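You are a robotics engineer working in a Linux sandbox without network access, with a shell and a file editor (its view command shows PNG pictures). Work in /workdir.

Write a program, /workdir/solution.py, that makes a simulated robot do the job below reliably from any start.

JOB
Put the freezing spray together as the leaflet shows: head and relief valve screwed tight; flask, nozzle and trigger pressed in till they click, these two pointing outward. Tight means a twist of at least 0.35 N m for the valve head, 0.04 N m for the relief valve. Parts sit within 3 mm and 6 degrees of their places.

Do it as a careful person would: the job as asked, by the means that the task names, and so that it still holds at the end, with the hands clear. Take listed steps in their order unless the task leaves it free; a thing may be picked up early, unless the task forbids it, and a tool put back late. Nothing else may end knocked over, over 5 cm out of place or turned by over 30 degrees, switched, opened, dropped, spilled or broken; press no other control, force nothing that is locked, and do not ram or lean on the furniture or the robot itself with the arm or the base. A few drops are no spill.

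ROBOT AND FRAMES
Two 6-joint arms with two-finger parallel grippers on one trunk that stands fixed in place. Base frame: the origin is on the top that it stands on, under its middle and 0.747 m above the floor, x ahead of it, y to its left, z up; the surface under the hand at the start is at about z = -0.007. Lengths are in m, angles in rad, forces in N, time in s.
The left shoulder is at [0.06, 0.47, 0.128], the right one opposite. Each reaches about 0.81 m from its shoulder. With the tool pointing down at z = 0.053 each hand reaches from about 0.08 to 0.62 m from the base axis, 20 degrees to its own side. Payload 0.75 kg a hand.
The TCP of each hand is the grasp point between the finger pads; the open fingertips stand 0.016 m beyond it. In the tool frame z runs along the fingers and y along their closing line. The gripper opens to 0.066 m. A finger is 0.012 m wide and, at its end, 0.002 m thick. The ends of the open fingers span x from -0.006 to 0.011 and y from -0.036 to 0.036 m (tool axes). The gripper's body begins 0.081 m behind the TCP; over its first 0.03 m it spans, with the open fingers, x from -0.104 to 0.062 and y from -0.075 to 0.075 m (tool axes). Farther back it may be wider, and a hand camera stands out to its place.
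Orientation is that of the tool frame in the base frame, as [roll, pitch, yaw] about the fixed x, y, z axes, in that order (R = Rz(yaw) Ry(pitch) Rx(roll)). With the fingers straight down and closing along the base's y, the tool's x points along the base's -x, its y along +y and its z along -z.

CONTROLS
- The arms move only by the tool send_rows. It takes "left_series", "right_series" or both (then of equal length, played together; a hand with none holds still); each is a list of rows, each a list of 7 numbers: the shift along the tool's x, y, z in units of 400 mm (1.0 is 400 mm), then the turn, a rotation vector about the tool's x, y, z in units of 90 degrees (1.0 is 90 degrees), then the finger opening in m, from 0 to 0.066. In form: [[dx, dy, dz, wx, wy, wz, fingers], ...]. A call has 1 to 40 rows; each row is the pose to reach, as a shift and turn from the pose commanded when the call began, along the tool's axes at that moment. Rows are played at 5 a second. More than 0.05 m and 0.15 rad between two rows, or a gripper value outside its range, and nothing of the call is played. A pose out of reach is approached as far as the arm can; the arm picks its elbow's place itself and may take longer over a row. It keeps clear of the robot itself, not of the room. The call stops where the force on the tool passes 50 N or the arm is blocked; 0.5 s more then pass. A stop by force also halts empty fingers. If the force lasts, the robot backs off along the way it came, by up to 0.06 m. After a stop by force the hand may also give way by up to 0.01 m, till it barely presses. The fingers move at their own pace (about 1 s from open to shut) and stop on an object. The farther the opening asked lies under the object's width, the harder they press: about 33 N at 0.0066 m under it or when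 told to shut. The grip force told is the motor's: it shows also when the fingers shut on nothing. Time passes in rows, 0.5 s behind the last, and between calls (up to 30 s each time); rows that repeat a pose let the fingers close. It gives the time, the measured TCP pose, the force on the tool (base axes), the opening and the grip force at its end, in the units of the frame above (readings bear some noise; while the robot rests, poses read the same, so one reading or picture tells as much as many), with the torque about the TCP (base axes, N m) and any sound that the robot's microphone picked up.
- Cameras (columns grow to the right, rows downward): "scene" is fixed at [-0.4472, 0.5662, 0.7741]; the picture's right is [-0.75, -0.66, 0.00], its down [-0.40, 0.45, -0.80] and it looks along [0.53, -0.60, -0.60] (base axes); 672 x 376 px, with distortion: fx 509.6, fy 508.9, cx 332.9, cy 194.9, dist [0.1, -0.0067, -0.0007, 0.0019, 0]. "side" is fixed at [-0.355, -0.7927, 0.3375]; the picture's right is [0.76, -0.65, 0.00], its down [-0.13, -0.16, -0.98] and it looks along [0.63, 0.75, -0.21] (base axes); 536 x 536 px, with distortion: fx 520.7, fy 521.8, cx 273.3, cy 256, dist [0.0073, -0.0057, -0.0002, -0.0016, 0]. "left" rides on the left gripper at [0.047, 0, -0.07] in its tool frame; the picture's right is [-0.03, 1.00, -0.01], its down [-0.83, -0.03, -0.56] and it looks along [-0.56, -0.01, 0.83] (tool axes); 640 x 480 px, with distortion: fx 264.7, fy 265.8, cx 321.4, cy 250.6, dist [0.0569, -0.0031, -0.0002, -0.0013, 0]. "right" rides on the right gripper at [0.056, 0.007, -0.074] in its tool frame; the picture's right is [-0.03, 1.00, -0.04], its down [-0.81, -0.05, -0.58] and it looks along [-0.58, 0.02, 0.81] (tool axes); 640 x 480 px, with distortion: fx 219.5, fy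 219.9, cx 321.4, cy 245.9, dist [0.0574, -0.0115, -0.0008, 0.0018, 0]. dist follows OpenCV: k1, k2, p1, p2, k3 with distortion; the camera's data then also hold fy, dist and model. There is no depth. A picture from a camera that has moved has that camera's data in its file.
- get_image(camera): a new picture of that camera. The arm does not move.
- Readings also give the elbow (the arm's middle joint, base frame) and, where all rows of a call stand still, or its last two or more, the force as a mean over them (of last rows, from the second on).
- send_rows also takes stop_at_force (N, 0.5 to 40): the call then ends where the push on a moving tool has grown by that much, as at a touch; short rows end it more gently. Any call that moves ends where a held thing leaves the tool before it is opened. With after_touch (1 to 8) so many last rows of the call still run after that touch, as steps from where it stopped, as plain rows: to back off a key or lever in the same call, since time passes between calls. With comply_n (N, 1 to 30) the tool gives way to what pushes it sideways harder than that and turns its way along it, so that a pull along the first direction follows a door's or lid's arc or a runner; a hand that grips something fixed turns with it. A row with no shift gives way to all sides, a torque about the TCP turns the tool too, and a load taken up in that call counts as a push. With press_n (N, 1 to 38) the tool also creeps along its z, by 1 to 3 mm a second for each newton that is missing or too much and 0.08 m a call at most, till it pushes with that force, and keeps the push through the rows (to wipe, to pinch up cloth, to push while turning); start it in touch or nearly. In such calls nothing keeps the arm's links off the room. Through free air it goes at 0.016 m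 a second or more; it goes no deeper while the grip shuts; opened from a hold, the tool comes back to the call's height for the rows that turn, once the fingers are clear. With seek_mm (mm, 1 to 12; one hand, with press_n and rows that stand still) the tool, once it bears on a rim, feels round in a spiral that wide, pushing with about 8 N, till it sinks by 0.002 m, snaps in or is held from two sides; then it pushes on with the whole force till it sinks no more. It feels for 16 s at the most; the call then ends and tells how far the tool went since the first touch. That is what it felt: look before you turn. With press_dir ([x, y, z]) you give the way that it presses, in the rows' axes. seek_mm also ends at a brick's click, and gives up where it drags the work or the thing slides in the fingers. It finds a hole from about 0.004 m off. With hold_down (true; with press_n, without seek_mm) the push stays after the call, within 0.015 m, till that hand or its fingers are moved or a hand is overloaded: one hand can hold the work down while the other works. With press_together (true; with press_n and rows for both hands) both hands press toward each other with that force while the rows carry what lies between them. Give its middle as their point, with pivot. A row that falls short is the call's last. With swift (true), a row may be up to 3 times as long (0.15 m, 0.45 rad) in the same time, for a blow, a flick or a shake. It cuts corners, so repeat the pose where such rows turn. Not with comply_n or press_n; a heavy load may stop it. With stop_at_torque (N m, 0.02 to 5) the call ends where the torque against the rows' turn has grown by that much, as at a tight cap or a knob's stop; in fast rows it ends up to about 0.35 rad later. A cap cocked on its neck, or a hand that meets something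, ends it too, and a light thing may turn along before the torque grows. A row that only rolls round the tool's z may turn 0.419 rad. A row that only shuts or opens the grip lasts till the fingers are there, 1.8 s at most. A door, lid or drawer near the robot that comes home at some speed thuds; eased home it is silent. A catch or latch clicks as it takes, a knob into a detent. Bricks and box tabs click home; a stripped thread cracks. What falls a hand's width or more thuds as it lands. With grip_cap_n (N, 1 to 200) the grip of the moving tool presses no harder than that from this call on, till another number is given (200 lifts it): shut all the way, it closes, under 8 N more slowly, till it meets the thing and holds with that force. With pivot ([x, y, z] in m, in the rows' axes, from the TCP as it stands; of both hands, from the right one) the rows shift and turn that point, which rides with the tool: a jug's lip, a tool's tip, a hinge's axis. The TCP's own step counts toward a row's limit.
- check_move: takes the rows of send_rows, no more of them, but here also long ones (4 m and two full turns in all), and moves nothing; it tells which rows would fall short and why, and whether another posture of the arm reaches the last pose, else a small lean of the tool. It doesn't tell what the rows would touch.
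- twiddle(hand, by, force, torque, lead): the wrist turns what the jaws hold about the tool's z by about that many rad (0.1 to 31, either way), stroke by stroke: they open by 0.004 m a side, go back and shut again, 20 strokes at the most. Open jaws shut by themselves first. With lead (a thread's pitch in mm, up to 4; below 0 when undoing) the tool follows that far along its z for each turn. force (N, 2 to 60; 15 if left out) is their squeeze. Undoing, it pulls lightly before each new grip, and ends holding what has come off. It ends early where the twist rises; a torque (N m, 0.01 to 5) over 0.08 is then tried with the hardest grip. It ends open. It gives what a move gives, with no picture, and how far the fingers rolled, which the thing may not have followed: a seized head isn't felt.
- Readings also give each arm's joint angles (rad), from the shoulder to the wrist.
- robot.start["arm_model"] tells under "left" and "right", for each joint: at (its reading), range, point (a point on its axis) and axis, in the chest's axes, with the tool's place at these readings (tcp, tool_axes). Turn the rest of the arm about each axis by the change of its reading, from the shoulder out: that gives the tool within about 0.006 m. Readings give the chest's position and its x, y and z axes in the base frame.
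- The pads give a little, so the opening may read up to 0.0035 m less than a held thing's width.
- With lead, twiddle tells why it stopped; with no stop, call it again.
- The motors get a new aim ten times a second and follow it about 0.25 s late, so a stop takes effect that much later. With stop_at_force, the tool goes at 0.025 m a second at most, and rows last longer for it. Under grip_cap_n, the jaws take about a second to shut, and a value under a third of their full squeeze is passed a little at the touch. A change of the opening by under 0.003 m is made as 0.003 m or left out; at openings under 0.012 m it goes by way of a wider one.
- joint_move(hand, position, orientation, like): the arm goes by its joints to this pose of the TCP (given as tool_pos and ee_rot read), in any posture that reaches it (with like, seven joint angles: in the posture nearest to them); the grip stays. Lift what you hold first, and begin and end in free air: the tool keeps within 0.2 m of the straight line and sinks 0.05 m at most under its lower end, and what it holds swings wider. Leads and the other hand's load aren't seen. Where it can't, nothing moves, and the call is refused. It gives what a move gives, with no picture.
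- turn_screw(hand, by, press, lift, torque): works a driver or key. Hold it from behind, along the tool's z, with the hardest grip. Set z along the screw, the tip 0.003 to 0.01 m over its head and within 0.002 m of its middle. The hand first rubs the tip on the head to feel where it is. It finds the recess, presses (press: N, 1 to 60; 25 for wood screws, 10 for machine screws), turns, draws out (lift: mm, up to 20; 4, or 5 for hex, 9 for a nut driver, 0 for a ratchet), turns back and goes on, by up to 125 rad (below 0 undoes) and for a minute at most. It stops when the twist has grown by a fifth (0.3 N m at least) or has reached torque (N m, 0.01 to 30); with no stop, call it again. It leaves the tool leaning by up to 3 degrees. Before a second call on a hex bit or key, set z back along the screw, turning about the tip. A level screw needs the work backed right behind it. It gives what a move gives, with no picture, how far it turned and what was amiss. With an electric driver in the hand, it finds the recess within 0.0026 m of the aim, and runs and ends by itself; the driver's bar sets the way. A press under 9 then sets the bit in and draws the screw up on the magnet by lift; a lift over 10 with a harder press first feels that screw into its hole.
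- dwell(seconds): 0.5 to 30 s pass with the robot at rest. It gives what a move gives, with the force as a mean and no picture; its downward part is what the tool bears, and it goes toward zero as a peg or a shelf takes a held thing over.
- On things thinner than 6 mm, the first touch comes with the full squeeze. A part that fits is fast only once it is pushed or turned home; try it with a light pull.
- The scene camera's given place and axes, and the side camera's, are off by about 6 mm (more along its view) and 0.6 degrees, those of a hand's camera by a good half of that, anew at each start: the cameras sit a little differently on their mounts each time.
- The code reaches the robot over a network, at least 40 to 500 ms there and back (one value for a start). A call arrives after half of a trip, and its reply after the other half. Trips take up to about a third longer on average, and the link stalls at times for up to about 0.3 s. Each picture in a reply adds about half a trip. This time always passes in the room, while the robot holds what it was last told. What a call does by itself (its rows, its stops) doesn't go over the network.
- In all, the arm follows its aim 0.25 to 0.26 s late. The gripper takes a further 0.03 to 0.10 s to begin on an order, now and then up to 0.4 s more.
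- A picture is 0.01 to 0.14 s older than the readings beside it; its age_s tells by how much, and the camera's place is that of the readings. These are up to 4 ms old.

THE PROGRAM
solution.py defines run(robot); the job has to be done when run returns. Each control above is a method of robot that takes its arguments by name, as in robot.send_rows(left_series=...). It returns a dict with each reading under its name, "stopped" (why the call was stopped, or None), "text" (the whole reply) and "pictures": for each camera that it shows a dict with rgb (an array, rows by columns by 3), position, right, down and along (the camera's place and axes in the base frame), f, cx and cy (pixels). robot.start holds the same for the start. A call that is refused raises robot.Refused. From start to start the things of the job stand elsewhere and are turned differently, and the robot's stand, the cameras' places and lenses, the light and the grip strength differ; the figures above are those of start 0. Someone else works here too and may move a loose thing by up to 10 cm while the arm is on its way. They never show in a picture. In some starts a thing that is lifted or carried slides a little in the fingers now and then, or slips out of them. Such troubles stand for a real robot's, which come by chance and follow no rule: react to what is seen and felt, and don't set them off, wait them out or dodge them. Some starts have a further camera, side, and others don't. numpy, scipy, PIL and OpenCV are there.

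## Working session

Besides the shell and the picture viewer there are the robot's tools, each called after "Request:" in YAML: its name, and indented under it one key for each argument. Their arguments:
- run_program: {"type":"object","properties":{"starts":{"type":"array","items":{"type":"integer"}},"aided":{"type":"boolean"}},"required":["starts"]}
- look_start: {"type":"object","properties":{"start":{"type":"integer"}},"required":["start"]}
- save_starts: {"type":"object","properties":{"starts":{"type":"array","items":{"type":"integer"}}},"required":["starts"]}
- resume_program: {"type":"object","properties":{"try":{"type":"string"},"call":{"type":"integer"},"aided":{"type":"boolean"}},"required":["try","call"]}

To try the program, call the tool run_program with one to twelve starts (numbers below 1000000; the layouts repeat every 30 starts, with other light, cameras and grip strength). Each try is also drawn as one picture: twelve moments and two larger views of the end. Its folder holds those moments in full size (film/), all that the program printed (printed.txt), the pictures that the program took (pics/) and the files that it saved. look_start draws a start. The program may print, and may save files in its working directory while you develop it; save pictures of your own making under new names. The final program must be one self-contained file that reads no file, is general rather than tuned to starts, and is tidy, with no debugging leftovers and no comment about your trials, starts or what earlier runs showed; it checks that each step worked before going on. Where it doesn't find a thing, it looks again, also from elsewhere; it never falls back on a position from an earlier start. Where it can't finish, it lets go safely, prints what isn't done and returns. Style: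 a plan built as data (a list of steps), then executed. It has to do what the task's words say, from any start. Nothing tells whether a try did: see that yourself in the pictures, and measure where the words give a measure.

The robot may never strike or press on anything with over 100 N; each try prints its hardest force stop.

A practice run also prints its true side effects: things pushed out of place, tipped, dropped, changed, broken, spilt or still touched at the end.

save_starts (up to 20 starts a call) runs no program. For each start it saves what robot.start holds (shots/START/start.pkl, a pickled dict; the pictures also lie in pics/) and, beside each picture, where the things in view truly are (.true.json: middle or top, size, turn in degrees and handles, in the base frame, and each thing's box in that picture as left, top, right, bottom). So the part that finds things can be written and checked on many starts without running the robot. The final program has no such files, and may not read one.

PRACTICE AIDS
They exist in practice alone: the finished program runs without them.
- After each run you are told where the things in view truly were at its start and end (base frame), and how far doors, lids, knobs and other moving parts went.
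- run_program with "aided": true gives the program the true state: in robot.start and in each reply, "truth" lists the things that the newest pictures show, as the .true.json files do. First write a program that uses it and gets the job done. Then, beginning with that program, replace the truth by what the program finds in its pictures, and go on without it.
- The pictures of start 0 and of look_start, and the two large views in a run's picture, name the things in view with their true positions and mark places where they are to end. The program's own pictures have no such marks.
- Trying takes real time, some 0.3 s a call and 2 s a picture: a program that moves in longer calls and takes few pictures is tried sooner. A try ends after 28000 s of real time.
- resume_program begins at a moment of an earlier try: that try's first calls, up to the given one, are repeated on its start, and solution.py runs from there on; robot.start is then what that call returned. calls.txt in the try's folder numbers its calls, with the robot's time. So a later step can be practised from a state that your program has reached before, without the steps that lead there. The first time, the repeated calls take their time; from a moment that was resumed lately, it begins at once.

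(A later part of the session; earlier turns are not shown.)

```bash
cd /workdir && wc -l lib/*.py && cat w/build.sh && cat lib/h_arm.py
```

```text
   105 lib/a_geometry.py
   157 lib/b_solids.py
    82 lib/c_shapes.py
   146 lib/d_pictures.py
   178 lib/e_belief.py
   112 lib/f_fitting.py
   273 lib/g_world.py
   184 lib/h_arm.py
   661 lib/i_handling.py
   487 lib/j_job.py
  2385 total
#!/bin/bash
# build.sh [final | experiment files...]
cd /workdir
if [ "$1" = final ]; then cat lib/*.py > solution.py; else cat lib/*.py "$@" w/dev.py > solution.py; fi
python3 -m py_compile solution.py && wc -l solution.py


# ---------------------------------------------------------------- the arms

class Setback(Exception):
    """A step did not go as planned."""


TIPS = np.array([3, 0, 16.8]) * MM
FINE, FAIR, ROUGH = spread([0.5, 0.5, 1.5], 0.8), spread([0.9, 0.9, 1.5], 1), spread([2, 2, 3], 1.5)
WIDE_OPEN = 0.066


class Arm:
    """Moves a hand to true poses, aiming past each joint's sag and friction."""

    FRICTION = np.array([2.4, 13, 6, 2, 2.8, 2]) * 1e-3
    SCATTER = np.array([1.2, 2.5, 4, 0.8, 2.2, 1.2]) * 1e-3
    STIFFNESS = np.array([200, 290, 450, 60, 60, 20])
    REACH = 0.59
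    RAIL = np.linspace([0, -55, -100], [0, 55, -100], 7) * MM

    def __init__(self, job, side):
        self.job, self.side = job, side
        self.tool = job.world.tools[side]
        self.aim, self.fingers = self.tool.joints, WIDE_OPEN
        self.bias, self.stand = np.zeros(6), None
        self.sign = np.sign(self.tool.shoulder[1])
        self.inward = -self.sign * np.pi / 2

    @property
    def pose(self):
        return self.tool.pose

    def reading(self, name):
        return np.array(self.job.reply[f"{self.side}_{name}"])

    def station(self, x, y, z):
        """The hand looking down and inward, with y counted toward its own side."""
        return frame([x, self.sign * y, z], pointing(self.inward))

    def swing(self, pose):
        """How far the hand is turned from facing inward, the way round that the wrist can."""
        ahead = bearing(apply(pose, -0.2 * Z) - self.tool.shoulder)
        return wrap(ahead - self.inward) + wrap(bearing(pose[:3, 1]) - np.pi / 2 - ahead)

    def closing_along(self, line):
        """The less swung of the two yaws at which the fingers close along a line."""
        return self.inward + wrap(2 * (bearing(line) - self.inward) + np.pi) / 2

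    def within_reach(self, pose):
        """The pose, drawn toward the shoulder if the arm would be stretched there."""
        wrist = apply(pose, -0.2 * Z) - self.tool.shoulder
        excess = norm(wrist[:2]) - np.sqrt(max(self.REACH ** 2 - wrist[2] ** 2, 0))
        return shifted(pose, -max(excess, 0) * unit(wrist * [1, 1, 0]))

    def as_read(self, pose):
        """Where the robot takes the hand to be at a true pose, as it keeps clear of itself."""
        return self.tool.linkage.forward(self.joints_for(pose))[0]

    def strain(self, pose):
        """How ill a pose suits the arm: swung round, leaning, stretched or cramped."""
        joints = self.tool.joints_for(pose)
        if joints is None:
            return np.inf
        rail = apply(self.as_read(pose), self.RAIL) - self.tool.shoulder
        cramped = (0.146 - norm(rail[:, :2]).min()) / 0.002
        stretched = (norm(apply(pose, -0.24 * Z) - self.tool.shoulder) - 0.57) / 0.006
        straight_wrist = (0.45 - abs(joints[4])) / 0.06
        return (self.swing(pose) ** 2 / 2 + norm(pose[:2, 2] / 0.25) ** 2
                + max(cramped, stretched, straight_wrist, 0) ** 2)

    def joints_for(self, goal):
        joints = self.tool.joints_for(goal)
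        if joints is None:
            raise Setback(f"the {self.side} arm does not reach")
        return joints

    def aim_for(self, joints, change, force=0.0):
        """The aim that leaves the joints here after a change, pressing down with a force."""
        lift = self.tool.linkage.forward(joints)[1][2]
        lever = abs(lift[1])
        sag = np.array([0, 0.06 * lever - 0.006, 0.016 * lever, 0, 0, 0]) + self.bias
        friction = self.FRICTION + np.array([0, 0.018 * (lever - 0.3), 0, 0, 0, 0])
        sense = np.sign(change) * (abs(change) > 0.0005)
        return joints - sag + sense * friction - lift * force / self.STIFFNESS

    def send(self, aims, **options):
        """Play joint aims as rows."""
        for first in range(0, len(aims), 40):
            back = inverse(self.tool.linkage.forward(self.aim)[0])
            steps = [back @ self.tool.linkage.forward(aim)[0] for aim in aims[first:first + 40]]
            rows = [np.r_[s[:3, 3] / 0.4, rotvec(s[:3, :3]) / (np.pi / 2), self.fingers].tolist()
                    for s in steps]
            reply = self.job.call("send_rows", **{self.side + "_series": rows}, **options)
            self.aim = aims[first + len(rows) - 1]
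            if reply["stopped"]:
                self.job.anchor()  # a stop makes both arms forget their aims
                raise Setback(reply["stopped"])
            if "out of reach" in reply["text"]:
                self.job.anchor(self)

    def anchor(self, joints=None):
        """Give the arm an absolute aim, so that later rows start from a known one."""
        joints = self.tool.joints if joints is None else joints
        aim = self.aim_for(joints, joints - self.tool.joints) + self.bias
        pose = self.tool.linkage.forward(aim)[0]
        self.job.call("joint_move", hand=self.side, position=pose[:3, 3].tolist(),
                      orientation=Rotation.from_matrix(pose[:3, :3]).as_euler("xyz").tolist(),
                      like=np.insert(aim, 2, 0).tolist())
        self.aim, self.bias = aim, np.zeros(6)

    def change_posture(self, goal):
        """Go to a goal by the joints; only short stages take the wrist through its stretch."""
        *stages, last = np.linspace(self.tool.joints, self.joints_for(goal), 15)[1:]
        for joints in stages:
            with suppress(Setback):
                self.anchor(joints)
        self.anchor(last)

    def move(self, *goals, step=0.033):
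        """Go through the goals along straight lines."""
        aims, pose, joints = [], self.pose, self.tool.joints
        for goal in map(self.within_reach, goals):
            way = twist_between(pose, goal)
            count = int(max(norm(way[:3]) / step, norm(way[3:]) / 0.11)) + 1
            for i in range(count):
                before, joints = joints, self.joints_for(nudged(pose, way * (i + 1) / count))
                aims.append(self.aim_for(joints, (joints - before) * count))
            pose = goal
        self.send(aims + aims[-1:] * 2)

    def correction(self, goal, lever, leeway):
        """A small joint change toward the goal by as few joints as will do, and the miss."""
        reach, weights = self.pose[:3, :3] @ lever, 1 / leeway[:, None]
        miss = (weights * carried(twist_between(self.pose, goal)[:, None], reach))[:, 0]
        slopes = weights * carried(self.tool.jacobian, reach)
        options = []
        for moving in product((0, 1), repeat=6):
            used = slopes * moving
            change = np.linalg.lstsq(used, miss, rcond=1e-3)[0]
            scatter = np.sum((used * self.SCATTER) ** 2) / 2
            options.append((norm(used @ change - miss) ** 2 + scatter, change))
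        return min(options, key=lambda option: option[0])[1], norm(miss)

    def settle(self, goal, lever=TIPS, leeway=FINE):
        """Ease the hand onto a goal, minding most the point at this lever in the tool's axes."""
        if self.correction(goal, lever, spread(6, 2))[1] > 1:
            self.move(goal, step=0.02)
        for enough in np.maximum(np.linspace(0.2, 2.4, 12), 1.2):
            change, miss = self.correction(goal, lever, leeway)
            if miss < enough or not change.any():
                return
            joints = self.tool.joints + change
            self.send([self.aim_for(joints, change)] * 2)
            self.bias = np.clip(self.bias + 0.3 * (self.tool.joints - joints), -0.012, 0.012)

    def creep(self, goal, force=0.0):
        joints = self.joints_for(goal)
        self.send([self.aim_for(joints, joints - self.tool.joints, force)] * 2)

    def bear(self, force):
        """Press down where the hand stands, or over where it has taken its stand."""
        joints, ways = self.tool.joints, np.linalg.pinv(self.tool.jacobian, 1e-2)
        if self.stand is not None:
            joints = self.stand + ways[:, 2] * (self.tool.jacobian[2] @ (joints - self.stand))
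        self.send([self.aim_for(joints, -0.005 * ways[:, 2], force)] * 3)

    def grip(self, opening, **options):
        """Set the fingers, and let the arm stop pressing."""
        self.fingers = float(np.clip(opening, 0, WIDE_OPEN))
        self.send([self.aim_for(self.tool.joints, np.zeros(6))] * 4, **options)

    def roll(self, angle, opening, **options):
        """Set the fingers, then turn the last joint alone, clockwise as seen from the wrist."""
        lead = [self.aim] * (0 if opening == self.fingers else 2)
        sense = np.sign(self.tool.jacobian[3:, 5] @ self.pose[:3, 2]) * np.eye(6)[5]
        shares = np.linspace(0, angle, int(abs(angle) / 0.33) + 2)[1:]
        self.fingers = opening
        self.send(lead + [self.aim + sense * share for share in (*shares, angle)], **options)

    def view(self):
        data = self.job.robot.get_image(camera=self.side)["pictures"][self.side]
        return View(self.job.world.cameras[self.side], self.job.reply, data)
```

```bash
cd /workdir && cat lib/i_handling.py
```

```text
# ---------------------------------------------------------------- handling the parts

@dataclass(frozen=True)
class Part:
    """Where a part goes and how it is held; lengths in mm."""

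    on: str              # what carries it in the end
    seat: tuple          # its place on that
    entry: float         # how far over its place it begins to engage
    bears: float         # if it stops higher over its place than this, it has caught on an edge
    tips: float          # how high on it the fingertips take hold
    width: float         # how far they are open then
    room: float = 16     # how much wider they come to it; less, inside a soft, round part
    grip: float = 0      # the opening that they are told, to take hold
    lean: float = 0      # how far the hand leans, for room or for reach
    thread: float = 0    # how far over its place it rests until it is screwed down
    clicks: bool = False
    ledge: tuple = None  # the finger opening and height at which it can be pushed from above


PARTS = {
    "foot": Part("spot", (0, 0, 0), 5, 8, 13, 32.5, room=-14, grip=40),
    "flask": Part("foot", (0, 0, 8), 18, 5, 107, 33.7, clicks=True, ledge=(37, 104.9)),
    "sleeve": Part("flask", (0, 0, 17.9), 109, 5, 53, 55.3),
    "ring": Part("flask", (0, 0, 104.9), 29, 5, -6, 39, room=18, grip=39),
    "tube": Part("flask", (0, 0, 34.3), 93, 4, 99.5, 12.8, lean=12 * DEG),
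    "head": Part("flask", (0, 0, 109.2), 32, 12, 13, 51.2, thread=7.5),
    "valve": Part("head", (0, 0, 36.5), 9, 5.7, 15, 17, thread=3.2),
    "trigger": Part("head", (-PEG_OFFSET, 0, 38.2), 11, 7, 5, 13.8, clicks=True, ledge=(0, 22)),
    "nozzle": Part("head", (PEG_OFFSET, 0, 38.2), 11, 7, 23.5, 5.4, clicks=True, ledge=(8, 20.8)),
}

ON_PEGS = ("nozzle", "trigger")
# How far beside its rest a part only balances on an edge of the stand, in mm.
BALANCING = {"tube": (14, 45), "nozzle": (4, 22), "trigger": (11, 25)}
AROUND = np.array([rot(angle * DEG * Z) @ X for angle in range(0, 360, 4)])
FEELERS = [(0, 0), (0, 0), (1.3, 0), (-1.3, 0), (0, 1.3), (0, -1.3)]
PARKED = (0.18, 0.38, 0.22)
ROUNDS = ([PARKED, (0.18, 0.28, 0.22), (0.18, 0.18, 0.22), (0.18, 0.08, 0.22)],
          [(0.28, 0.42, 0.29), (0.28, 0.3, 0.29), (0.28, 0.14, 0.29), (0.08, 0.22, 0.22),
           (0.08, 0.31, 0.22)])
SEARCH_ORDER = ("foot", "ring", "valve", "stand", "head", "tube", "nozzle", "trigger", "sleeve",
                "flask")


@dataclass(frozen=True)
class Berth:
    """A place to lower a part into: on what, where on that, and by which things it is seen."""

    carrier: Node
    local: np.ndarray
    marks: list

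    @property
    def pose(self):
        return self.carrier.pose @ self.local


class Handler:
    """Finds, takes, carries and seats parts."""

    def __init__(self, robot):
        self.robot, self.reply = robot, robot.start
        self.world = World(robot.start)
        self.things = self.world.things
        self.arms = [Arm(self, side) for side in self.world.tools]
        self.spot = Node(self.world.belief, self.world.table)
        self.mounted = []
        self.steadying = None
        self.source, self.gripped, self.shown = None, 0.0, 0.0
        self.misses = []
        self.clicked = self.popped = False
        self.ring_tint = 0.0

    def call(self, control, **arguments):
        try:
            self.reply = getattr(self.robot, control)(**arguments)
        except self.robot.Refused as refusal:
            raise Setback(f"a move was refused: {refusal}") from refusal
        self.world.read(self.reply)
        self.listen(str(self.reply.get("heard")))
        return self.reply

    def listen(self, heard):
        """Once the flask has popped out of the foot, the next click is that of the flask."""
        for sound in re.findall("pop|snap|click", heard):
            self.clicked |= sound != "pop" and not self.popped
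            self.popped = sound == "pop"

    def anchor(self, *arms):
        """Give arms known aims again. One that rests on the sleeve aims where it stands."""
        for arm in arms or self.arms:
            arm.aim = arm.tool.joints
            if arm is not self.steadying or arm.fingers:
                with suppress(Setback):
                    arm.anchor()

    def load(self, arm):
        return next((thing for thing in self.things.values() if thing.parent is arm.tool), None)

    def carrier(self, name):
        return self.things.get(PARTS[name].on, self.spot)

    def apart(self, one, other):
        """How far two things are from each other, if their places are known."""
        one, other = self.things[one], self.things[other]
        return norm((one.pose - other.pose)[:2, 3]) if one.parent and other.parent else np.inf

    def off_rest(self, name):
        """How far a part lies from its rest, in mm along the stand's axes."""
        stand = self.world.body(self.things["stand"])
        return stand.local(self.things[name].pose[:3, 3]) - RESTS.get(name, 0)

    def seat(self, name, over=0.0):
        """A part's place on its carrier, pointing outward."""
        place = PARTS[name].seat
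        return turned(frame((place + over * Z) * self.world.mm), bearing(place))

    def hand_at(self, pose, height, yaw, lean=0.0):
        """The hand facing yaw, with its fingertips so many mm up the axis of a pose."""
        axes = pointing(yaw - bearing(pose[:3, 0]), lean)
        return pose @ frame(height * self.world.mm * Z, axes) @ frame(-TIPS)

    # Looking

    def look(self, arm, *names):
        """Take a picture, and tell for each thing how far it shows where it is believed to be."""
        view = arm.view()
        return {name: self.world.observe(self.things[name], view, 0.2) for name in names}

    def review(self, arm, wanted):
        """Check the loose things in sight, search for any that moved, and tell if one shows."""
        view, seen = arm.view(), []
        for name in SEARCH_ORDER:
            thing = self.things[name]
            if thing.parent is self.world.table or name == wanted:
                thing.loosen(spread([1, 1, 0], [0, 0, 0 if thing.round else 1]))
                merit = self.world.observe(thing, view, 0.25 if name == wanted else 0.5)
                if merit > 0 or (merit < -0.15 or name == wanted) and self.locate([name], [view]):
                    seen.append(name)
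        return wanted in seen

    def unsettle(self, shift=1.0):
        """The spray may have slid and turned, and its soft foot gives under the holding hand."""
        sag = 1.5 if self.steadying else 0
        self.things["foot"].loosen(spread([shift, shift, sag], [sag / 5, sag / 5, 0]))
        if "head" in self.mounted:
            self.things["head"].loosen(spread(0, [0, 0, 1.5]))

    def lose(self, name):
        self.things[name].parent = None
        raise Setback(f"the {name} is not where it was")

    def lost(self):
        return [name for name in SEARCH_ORDER if not self.things[name].parent]

    def locate(self, names, views):
        names = [name for name in names if not self.locate_on_carrier(name, views)]
        found = [self.world.locate(self.things[name], views) for name in names]
        for thing in (self.things[name] for name in ("ring", "valve") if name in names):
            if thing.parent and self.things["stand"].parent:
                floor = self.world.floor_under(thing.pose, thing.shape.points)
                thing.tie(frame(floor * self.world.mm * Z), spread([np.inf, np.inf, 0.5], np.inf))
        self.world.read(self.reply)
        return all(found)

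    def locate_on_carrier(self, name, views):
        """Search for a part over its place, where it may have been left or have caught."""
        if name == "stand" or PARTS[name].on not in self.mounted:
            return False
        thing, carrier = self.things[name], self.carrier(name)
        span = spread([5, 5, 7], [15, 15, 0 if thing.round else 16])
        seats = product({name, "nozzle"} if name == "trigger" else {name},
                        np.arange(0, min(PARTS[name].entry, 25), 10))
        places = [pose for seat in seats
                  for pose in all_turns(carrier.pose @ self.seat(*seat), 1 if thing.round else 12)]
        return self.world.search(thing, views, carrier, places, span, span / 2)

    def find(self, *names):
        """Look over the table with the free hands, then from elsewhere, till these are found."""
        for stations in ROUNDS:
            views = []
            for arm in self.arms:
                if arm is not self.steadying and not self.load(arm):
                    self.make_way(arm)
                    arm.fingers = WIDE_OPEN
                    for station in stations:
                        self.travel(arm, arm.station(*station))
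                        views.append(arm.view())
            self.locate(self.lost(), views)
            for name in set(names) & set(self.lost()) & set(SIDE_HOLDS):
                if self.mounted or stations is ROUNDS[-1]:
                    self.world.locate_fallen(self.things[name], views)
                    self.world.read(self.reply)
            missing = [name for name in names if not self.things[name].parent]
            if not missing:
                return
        raise Setback("not found: " + ", ".join(missing))

    # Moving

    def travel(self, arm, goal):
        """Take the hand and its load to a goal, or over it, on a taut line over everything."""
        start, load, count = arm.pose, self.load(arm), 36
        relief = self.world.relief(arm.tool, load)
        bodies = [arm.tool.body(), arm.tool.body(opening=arm.fingers)]
        bodies += [self.world.body(load)] if load else []
        points = apply(inverse(start), np.vstack([b.world(b.shape.points) for b in bodies]))
        swing = (arm.swing(goal) - arm.swing(start)) * np.r_[0, 0, 0, Z] * (start[2, 2] < -0.7)
        way, routes = twist_between(start, nudged(goal, -swing)), []
        for pace in (1, 3, 1 / 3):
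            poses = [nudged(nudged(start, way * share), swing * share ** pace)
                     for share in np.linspace(0, 1, count + 1)]
            heights = [pose[2, 3] + max(relief.lack(apply(pose, points), 0.016).max() + 0.012, 0)
                       for pose in poses]
            routes.append((max(heights) + 0.02 * (pace != 1), poses, np.array(heights)))
        _, poses, heights = min(routes, key=lambda route: route[0])
        corners = sorted(ConvexHull([*enumerate(heights), (0, -1), (count, -1)]).vertices)[:-2]
        route = [shifted(poses[i], (np.interp(i, corners, heights[corners]) - poses[i][2, 3]) * Z)
                 for i in sorted({*corners, *range(0, count, 9)})]
        if route[0][2, 3] > start[2, 3] + 0.002:
            arm.move(route[0], step=0.012)
        arm.move(*route[1:])

    def arrive(self, arm, goal):
        """Travel to a goal in free air and renew the arm's aim, which drifts call by call."""
        self.travel(arm, arm.within_reach(goal))
        with suppress(Setback):
            arm.anchor()

    def make_way(self, arm):
        for other in self.arms:
            if other is not arm and other is not self.steadying:
                self.park(other)

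    def parked(self, arm):
        return norm((arm.pose - arm.station(*PARKED))[:3, 3]) < 0.03

    def park(self, arm):
        if not self.parked(arm):
            self.travel(arm, arm.station(*PARKED))

    def roomiest(self, arm, name, poses, sequel=None):
        """Of some poses of the hand on a part, the one with most room that is not far swung.

        A sequel tells where the hand then has to go from each; it needs room there too.
        """
        relief = self.world.relief(arm.tool, self.things[name])
        hand = arm.tool.body(opening=self.gape(name)).shape.points * MM

        def crowding(pose):
            if arm.tool.joints_for(pose) is None:
                return np.inf
            return sum(ramp(relief.lack(apply(pose, hand), margin), -margin, 0).sum()
                       * (0.004 / margin) ** 2 for margin in (0.004, 0.01, 0.024))

        def cost(pose):
            tried = sum(norm(twist_between(pose, miss) / spread(12, 25)) < 1
                        for miss in self.misses)
            later = crowding(sequel(pose)) if sequel else 0
            return crowding(pose) + arm.strain(pose) + 3 * tried + later

        return min(poses, key=cost)

    # Taking

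    def width(self, name):
        width = SIDE_HOLDS[name][2] if self.things[name].crosswise else PARTS[name].width
        return width * self.world.mm

    def gape(self, name):
        room = 12 if self.things[name].crosswise else PARTS[name].room
        return min(self.width(name) + room * self.world.mm, WIDE_OPEN)

    def side_grasp(self, arm, name):
        """The hand's pose on a fallen part, in the part's frame."""
        (middle, line, width), back = SIDE_HOLDS[name], inverse(self.things[name].pose)
        across = unit(np.cross(line, back[:3, 2]))
        spins = (0,) if width < 10 else (-20, 0, 20)
        leans = (16,) if name == "tube" else (-12, 0, 16)
        poses = []
        for way, spin, lean in product((1, -1), spins, leans):
            axes = (rot(spin * DEG * line) @ rot(-lean * DEG * across)
                    @ np.c_[way * line, way * across, np.cross(line, across)])
            tips = (middle + (3.5 + width / 7) * axes[:, 2]) * self.world.mm
            poses.append(inverse(back) @ frame(tips, axes) @ frame(-TIPS))
        return back @ self.roomiest(
            arm, name, poses, lambda pose: self.perch(arm, name, back @ pose).pose @ back @ pose)

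    def rolled(self, pose):
        """Poses into which leaning fingers can roll the nozzle about its barrel."""
        barrel = frame(32.4 * self.world.mm * Z)
        return [pose @ barrel @ frame(0 * Z, rot(roll * DEG * X)) @ inverse(barrel)
                for roll in (-30, -20, 20, 30)]

    def grasp(self, arm, name):
        """The hand's pose on a part, in the part's frame."""
        part, thing, mm = PARTS[name], self.things[name], self.world.mm
        if thing.crosswise:
            return self.side_grasp(arm, name)
        stand, middle, tips = self.things["stand"], thing.pose, part.tips
        off_rest = self.off_rest(name)
        yaws = arm.inward + np.arange(-150, 151, 15) * DEG
        leans = [part.lean] if part.lean else [0, -10 * DEG, -20 * DEG]
        if name in ON_PEGS:
            yaws, leans = [bearing(-middle[:3, 0])], [0]
            if arm.tool.joints_for(self.hand_at(middle, tips, yaws[0])) is None:
                yaws = [bearing(middle[:3, 0])]
            if norm(off_rest[:2]) > 4:
                tips = max(tips, PIN + 2.5)
        elif name == "ring" and norm(off_rest / [8, 25, 6]) < 1:
            middle = shifted(middle, -np.clip(off_rest[0], -3.5, 3.5) * mm * stand.pose[:3, 0])
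            skews = [0] if self.apart("ring", "valve") > 0.055 else [-8, 0, 8]
            yaws = [bearing(way * stand.pose[:3, 1]) + skew * DEG
                    for way in (1, -1) for skew in skews]
< truncated lines 318-370 >
...elf.rolled(held)], key=lambda pose: abs(pose[1, 2]))
        thing.put(arm.tool, held, spread(1, [1, 2, 1.5]))
        self.gripped, self.shown = arm.tool.opening, 0.0
        self.check_hold(arm, name)
        arm.move(shifted(arm.pose, 0.025 * Z), step=0.008)
        if name == "ring" and apply(grasp, TIPS)[2] < -0.003:
            arm.grip(35 * self.world.mm)  # flattened sides keep the ring from swivelling
        self.check_hold(arm, name)
        self.misses = []

    def check_hold(self, arm, name, *others):
        """See how a part lies in the fingers now, for it may have slid; tell how others show."""
        view = arm.view()
        fit = self.world.fit(self.things[name], view)
        # The same sight again would add only its errors.
        if not (fit and self.shown > 0 and fit.support > 0.38 + self.shown and fit.surprise < 1.5):
            self.follow_slide(self.things[name], view)
        if (self.shown > 0 or self.shown == 0 and name != "ring") and self.holds(arm, name):
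            return {other: self.world.observe(self.things[other], view, 0.2) for other in others}
        if name == "ring" or not self.holds(arm, name):
            self.things[name].parent = None
            arm.grip(self.gape(name))
        raise Setback(f"the {name} does not show in the fingers")

    def follow_slide(self, thing, view):
        for slide in (spread([0.6, 0.2, 0.7], [0.4, 1.5, 0.4]), spread([3, 0.5, 4], [1, 13, 2])):
            thing.loosen(slide, TIPS)
            if thing.name == "ring":
                self.world.choose_shape(thing, view, OVAL_RINGS)
            fit = self.world.fit(thing, view)
            if not fit or fit.support > 0.5 + max(self.shown - 0.12, 0):
                break
        self.shown = self.world.observe(thing, view, 0.2)

    def holds(self, arm, name):
        """Whether a part is still in the fingers; the limp ring does not show in their opening."""
        if name == "ring":
            return self.things[name].local[2, 3] < TIPS[2] + 0.006
        return self.gripped / 3 < arm.tool.opening < self.gripped + 0.004

    # Seating

    def holding(self, name, berth, over, aside=(0, 0)):
        """The hand's pose that has the part in it so many mm over a berth."""
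        place = shifted(berth.local, np.r_[aside, over] * self.world.mm)
        return berth.carrier.pose @ place @ inverse(self.things[name].local)

    def best_turn(self, arm, name, berth, yaw=None):
        """A berth turned to suit the hand, or to have it face a yaw, if the part may be turned."""
        if name in ON_PEGS:
            return berth
        held = self.things[name].local
        poses = [pose @ inverse(held) for pose in all_turns(berth.pose, 36)]
        best = (self.roomiest(arm, name, poses) if yaw is None else
                max(poses, key=lambda pose: pose[:3, 1] @ pointing(yaw)[:, 1]))
        return replace(berth, local=inverse(berth.carrier.pose) @ best @ held)

    def place(self, arm, name, yaw=None):
        """Carry the held part over its place and lower it till it bears or clicks."""
        part = PARTS[name]
        berth = Berth(self.carrier(name), self.seat(name), self.mounted)
        berth = self.best_turn(arm, name, berth, yaw)
        self.size_up(arm, name, self.holding(name, berth, part.entry + 14))
        self.hover(arm, name, berth)
        if name == "ring":
            self.drop_ring(arm, berth)
            return
        height = self.lower(arm, name, berth, part.thread)
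        if part.clicks:
            self.press(arm, height * self.world.mm)

    def put_on_rest(self, arm, name):
        thing, stand, table = self.things[name], self.things["stand"], self.world.table
        berth = Berth(stand, frame(np.multiply(RESTS[name], self.world.mm)), ["stand"])
        berth = self.best_turn(arm, name, berth)
        stand.loosen(spread([1, 1, 0], [0, 0, 0.5]))
        self.hover(arm, name, berth)
        self.lower(arm, name, berth, 3)
        arm.grip(self.gape(name))
        thing.put(table, inverse(table.pose) @ berth.pose, spread([2, 2, 1], [3, 3, 5]))
        arm.move(shifted(arm.pose, 0.035 * Z), step=0.008)
        if self.look(arm, name)[name] < 0:
            self.lose(name)

    def hover(self, arm, name, berth):
        entry = PARTS[name].entry
        self.travel(arm, self.holding(name, berth, entry + 14))
        self.check_hold(arm, name, *berth.marks)
        arm.settle(self.holding(name, berth, entry + 6), self.things[name].local[:3, 3], ROUGH)
        self.check_hold(arm, name, *berth.marks)

    def lower(self, arm, name, berth, stop):
        """Feel the held part down to so many mm over a berth; tell how high it then is."""
        thing, height = self.things[name], PARTS[name].entry
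        for aside in FEELERS:
            arm.settle(self.holding(name, berth, height + 3, aside), thing.local[:3, 3],
                       ROUGH if name == "foot" else FINE)
            height = stop + self.sink(arm, self.holding(name, berth, stop, aside)) / self.world.mm
            if thing.crosswise:  # held so, it tips in the fingers rather than stop the hand
                self.check_hold(arm, name, *berth.marks)
                height = (thing.pose - berth.pose)[2, 3] / self.world.mm - 1
            if self.clicked or height < PARTS[name].bears:
                return height
            arm.creep(shifted(arm.pose, 0.004 * Z))
            self.unsettle()
            self.check_hold(arm, name, *berth.marks)
        raise Setback(f"the {name} caught on its way in")

    def drop_ring(self, arm, berth):
        hand = arm.tool.body(self.holding("ring", berth, 0))
        flask = self.world.body(self.things["flask"])
        tips = flask.local(hand.world(hand.shape.points))[:, 2].min()
        arm.settle(self.holding("ring", berth, RIM + 2 - tips), self.things["ring"].local[:3, 3],
                   spread(0.7, 1.5))
        arm.roll(0, 49 * self.world.mm)
        # Should it cling to the fingers, it comes off round the neck.
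        arm.move(self.holding("ring", berth, 11), step=0.008)
        arm.roll(0, WIDE_OPEN)

    def perch(self, arm, name, grasp):
        """Where on its carrier a part can be left by a hand that holds it from the side."""
        carrier = self.carrier(name).pose
        outward = bearing(carrier[:3, 3] - arm.tool.shoulder) - bearing(carrier[:3, 0])
        yaw = outward - arm.sign * 18 * DEG - bearing(grasp[:3, 2])  # askew, the wrist stays bent
        seat = self.seat("nozzle" if name == "trigger" and np.cos(yaw) > 0 else name)
        return Berth(self.carrier(name), turned(frame(seat[:3, 3]), yaw), self.mounted)

    def stand_up(self, arm, name):
        """Turn a part that was picked up lying upright, and leave it loosely on its carrier."""
        part, thing, aloft = PARTS[name], self.things[name], arm.station(0.2, 0.3, 0.3)
        self.size_up(arm, name, self.hand_at(self.things["foot"].pose, 200, arm.inward))
        self.travel(arm, aloft)
        self.check_hold(arm, name)
        berth = self.perch(arm, name, inverse(thing.local))
        level = self.holding(name, berth, 0) @ frame(-0.04 * Z)
        level[2, 3] = 0.34
        arm.change_posture(level)
        try:
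            self.travel(arm, self.holding(name, berth, part.entry + 40) @ frame(-0.02 * Z))
            self.check_hold(arm, name, *berth.marks)
            self.hover(arm, name, berth)
            self.lower(arm, name, berth, 8.5 if name in ON_PEGS else part.thread)
            self.let_go(arm, name)
            thing.put(thing.parent, shifted(berth.local, 0.002 * Z), spread([1, 1, 3], [3, 3, 6]))
            arm.move(arm.pose @ frame(-0.04 * Z), step=0.007)
        finally:
            self.travel(arm, level)
            arm.change_posture(aloft)

    def ring_hook(self, arm):
        """Look whether the ring hangs on the neck's rim, and tell toward which side."""
        ring, flask = self.things["ring"], self.things["flask"]
        self.set_on("ring", 0)
        unseen, view = self.inspect(arm, "ring"), arm.view()
        rim = view.colours(self.world.body(flask).world(13.6 * AROUND + RIM * Z))
        covered = view.picture.likeness("orange", rim)
        lying = (ring.local - self.seat("ring"))[2, 3] < 0.005
        if covered.mean() > 0.06 and (unseen or lying):
            return unit(flask.pose[:3, :3] @ (covered @ AROUND))
        if unseen and not self.locate_on_carrier("ring", [view]):
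            self.lose("ring")
        if (ring.local - self.seat("ring"))[2, 3] < 0.005:
            top = view.colours(self.world.body(ring).world(20.4 * AROUND + 4.5 * Z))
            self.ring_tint = max(np.percentile(top @ ORANGE, 70), 15)
            return None
        return unit((flask.pose[:3, 3] - ring.pose[:3, 3] - 0.02 * ring.pose[:3, 2]) * [1, 1, 0])

    def unhook_ring(self, arm, side):
        """Brush the ring across the mouth and off the rim with the shut fingertips."""
        flask, yaw = self.things["flask"], arm.closing_along(side)
        self.travel(arm, self.hand_at(flask.pose, RIM + 18, yaw))
        self.look(arm, *self.mounted)
        arm.grip(0)
        for out, up in ((-10, 8), *product((-8, 0, 5, 11, 14, 17), [1.5])):
            arm.settle(shifted(self.hand_at(flask.pose, RIM + up, yaw), out * self.world.mm * side),
                       leeway=spread(0.7, 1))

    def size_up(self, arm, name, above):
        """Stop beside the way down, where the held part does not hide the spray, and look."""
        if not self.mounted:
            return
        side = np.sign(above[:3, 1] @ [1, 0.7 * arm.sign, 0])
        for aside in ([0.02, 0.06 * side], [0.06, 0.04 * side]):
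            self.travel(arm, arm.within_reach(shifted(above, above[:3, :2] @ aside * [1, 1, 0])))
            for stray in (1, 6):
                self.unsettle(stray)
                if max(self.check_hold(arm, name, *self.mounted).values()) > 0.15:
                    return
        if not self.steadying:
            self.things["foot"].parent = None
        raise Setback("the spray is not where it was")

    def sink(self, arm, goal):
        """Lower the hand in short steps till it bears; tell how far it is over the goal."""
        top = height = (arm.pose - goal)[2, 3]
        stalls = 0
        while height > -0.002 and stalls < (2 if height < 0.003 else 3) and not self.clicked:
            step = 0.01 if 0.014 < height < top - 0.03 else 0.003
            arm.creep(shifted(goal, (height - step) * Z), 3 * stalls)
            before, height = height, (arm.pose - goal)[2, 3]
            stalls = stalls + 1 if before - height < 0.001 else 0
        return height

    def press(self, arm, height):
        """Press a part so high over its seat ever harder, till it clicks or the hand slips."""
        start, bounds = arm.pose, [0.003, 0.003, max(height, 0) + 0.003]
        try:
            for force in range(12, 45, 4):
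                if self.clicked or norm((arm.pose - start)[:3, 3] / bounds) > 1:
                    break
                arm.bear(force)
        except Setback:
            arm.anchor()
        arm.bear(0)

    def let_go(self, arm, name):
        """Take the fingers off a part that is in its place."""
        arm.grip(self.gape(name))
        while abs(arm.tool.opening - arm.fingers) > 0.005 and arm.pose[2, 3] < 0.16:
            arm.grip(arm.tool.opening + 0.002)
            arm.creep(shifted(arm.pose, 0.003 * Z))
            arm.grip(self.gape(name))
        self.set_on(name, PARTS[name].thread)

    def set_on(self, name, over):
        """Believe a part to be about this far over its place."""
        thing, carrier = self.things[name], self.carrier(name)
        local = inverse(carrier.pose) @ thing.pose
        if name == "foot":
            thing.put(self.world.table, frame([*thing.pose[:2, 3], 0]), spread([3, 3, 0.3], 0))
        else:
            seat = turned(frame(self.seat(name, over)[:3, 3]), bearing(local[:3, 0]))
            shift, turn = ([2, 2, 9], [9, 9, 0]) if name == "ring" else ([1, 1, 3], [1, 1, 4])
            thing.put(carrier, seat, spread(shift, turn))
            self.unsettle()

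    def push_home(self, arm, name):
        """Push a part the rest of its way with the fingertips."""
        part, thing = PARTS[name], self.things[name]
        yaw, seat = arm.inward + arm.swing(arm.pose), self.seat(name)
        rise = max((thing.local - seat)[2, 3], 0) + 0.026
        goal = self.hand_at(thing.parent.pose @ seat, part.ledge[1], yaw)
        self.travel(arm, shifted(goal, rise * Z))
        thing.loosen(spread(0, [0, 0, 0 if thing.round else 5]))
        if self.look(arm, *self.mounted, name)[name] < -0.2:
            self.lose(name)
        arm.grip(part.ledge[0] * self.world.mm)
        goal = self.hand_at(thing.parent.pose @ seat, part.ledge[1], yaw)
        arm.settle(shifted(goal, (rise - 0.002 if part.ledge[0] else rise - 0.02) * Z))
        height = self.sink(arm, goal)
        if not thing.round:
            self.turn_outward(arm, name)
        self.press(arm, height)
        arm.move(shifted(arm.pose, 0.01 * Z), step=0.008)

    def turn_outward(self, arm, name):
        """Turn a part on its peg till it points outward; once it has clicked it no longer turns."""
        thing = self.things[name]
        for _ in range(6):
            thing.loosen(spread([0.5, 0.5, 1], [2, 2, 5]))
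            seen = self.look(arm, *self.mounted, name)[name] > 0
            error = twist_between(self.seat(name), thing.local)[5]
            if self.clicked or seen and abs(error) < 1.7 * DEG:
                return
            arm.roll(error, arm.fingers)
        raise Setback(f"the {name} does not point outward")

    def inspect(self, arm, *names):
        """Look at the spray from the side, if need be from several, till these parts show."""
        centre = self.things["foot"].pose[:3, 3]
        top = max(body.world(body.shape.points)[:, 2].max()
                  for body in (self.world.body(self.things[n]) for n in (*self.mounted, *names)))
        unseen = set(names)
        for swing in (0, 0.5, -0.3):
            yaw = bearing(centre - arm.tool.shoulder) - arm.sign * swing
            above = frame([*centre[:2], max(top + 0.03, 0.17)], pointing(yaw))
            self.travel(arm, above @ frame(0.09 * X))
            if arm.fingers < WIDE_OPEN:
                arm.grip(WIDE_OPEN)
            merits = self.look(arm, *dict.fromkeys([*self.mounted, *names]))
            unseen -= {name for name in names if merits[name] > 0}
            if not unseen:
                break
        return unseen

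    def misplaced(self, name, over=0.0):
        """Whether a part is seen farther from its place than it may be."""
        thing = self.things[name]
        miss = twist_between(self.seat(name, over), thing.local)
        middle = carried(miss[:, None], PARTS[name].tips * self.world.mm * Z)[:3, 0]
        turn = miss[3:] if name in ON_PEGS else turn_onto(Z, thing.local[:3, 2])
        return norm(middle) > 0.003 or norm(turn) > 6 * DEG
```

```bash
cd /workdir && sed -n 312,375p lib/i_handling.py
```

```text
                tips = max(tips, PIN + 2.5)
        elif name == "ring" and norm(off_rest / [8, 25, 6]) < 1:
            middle = shifted(middle, -np.clip(off_rest[0], -3.5, 3.5) * mm * stand.pose[:3, 0])
            skews = [0] if self.apart("ring", "valve") > 0.055 else [-8, 0, 8]
            yaws = [bearing(way * stand.pose[:3, 1]) + skew * DEG
                    for way in (1, -1) for skew in skews]
        elif name == "ring":
            tips, leans = 0, [0, 12 * DEG]
        poses = [self.hand_at(middle, tips, yaw, lean) for yaw in yaws for lean in leans]
        if name == "nozzle" and thing.parent is self.world.table and norm(off_rest[:2]) > 4:
            poses += [self.hand_at(pose, 28, yaws[0]) for pose in self.rolled(middle)]
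        return inverse(thing.pose) @ self.roomiest(arm, name, poses)

    def approach(self, arm, name):
        """Bring the open fingers round a part, watching it on the way; tell the grasp."""
        thing = self.things[name]
        arm.fingers, self.clicked = WIDE_OPEN, False
        grasp = self.grasp(arm, name)
        for _ in range(3):
            planned = thing.pose @ grasp
            self.arrive(arm, shifted(planned, 0.075 * Z))
            if not self.review(arm, name):
                self.lose(name)
            grasp = self.grasp(arm, name)
            if norm(twist_between(planned, thing.pose @ grasp) / spread(12, 20)) < 1:
                break
        arm.fingers = self.gape(name)
        arm.move(shifted(thing.pose @ grasp, 0.034 * Z), step=0.02)
        if self.look(arm, name)[name] < 0:
            self.lose(name)
        arm.settle(shifted(thing.pose @ grasp, 0.026 * Z), leeway=FAIR)
        by_touch = thing.crosswise or name == "ring" and abs(apply(grasp, TIPS)[2]) < 0.001
        arm.move(shifted(thing.pose @ grasp, (0.007 if by_touch else 0.003) * Z), step=0.008)
        thing.loosen(spread([1, 1, 0], 0))
        if self.look(arm, name)[name] < -0.1:
            self.lose(name)
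        if by_touch:
            self.sink(arm, shifted(thing.pose @ grasp, (0.002 if thing.crosswise else -0.001) * Z))
        else:
            arm.settle(thing.pose @ grasp, leeway=spread(0.8, 1))
        return grasp

    def pick(self, arm, name):
        """Take a part, lift it a little, and see that it has come along."""
        part, thing, grasp = PARTS[name], self.things[name], self.approach(arm, name)
        self.source = thing.pose
        self.misses.append(thing.pose @ grasp)
        if (arm.pose - thing.pose @ grasp)[2, 3] < 0.005:
            arm.grip(part.grip * self.world.mm)
        aside = abs((inverse(arm.pose) @ thing.pose @ grasp)[0, 3])
        off_centre = name in ON_PEGS and not thing.crosswise and aside > 0.0022
        if abs(arm.tool.opening - self.width(name)) > 0.004 or off_centre:
            arm.grip(self.gape(name))
            thing.loosen(spread([3, 3, 0], [0, 0, 0 if thing.round else 6]))
            raise Setback(f"the fingers missed the {name}")
        held = inverse(arm.pose) @ turned(thing.pose, bearing(grasp[:3, 0]) * thing.round)
        held[1, 3] *= name != "ring"
        if name == "nozzle" and not thing.crosswise:
            held = min([held, *self.rolled(held)], key=lambda pose: abs(pose[1, 2]))
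        thing.put(arm.tool, held, spread(1, [1, 2, 1.5]))
        self.gripped, self.shown = arm.tool.opening, 0.0
        self.check_hold(arm, name)
        arm.move(shifted(arm.pose, 0.025 * Z), step=0.008)
        if name == "ring" and apply(grasp, TIPS)[2] < -0.003:
```

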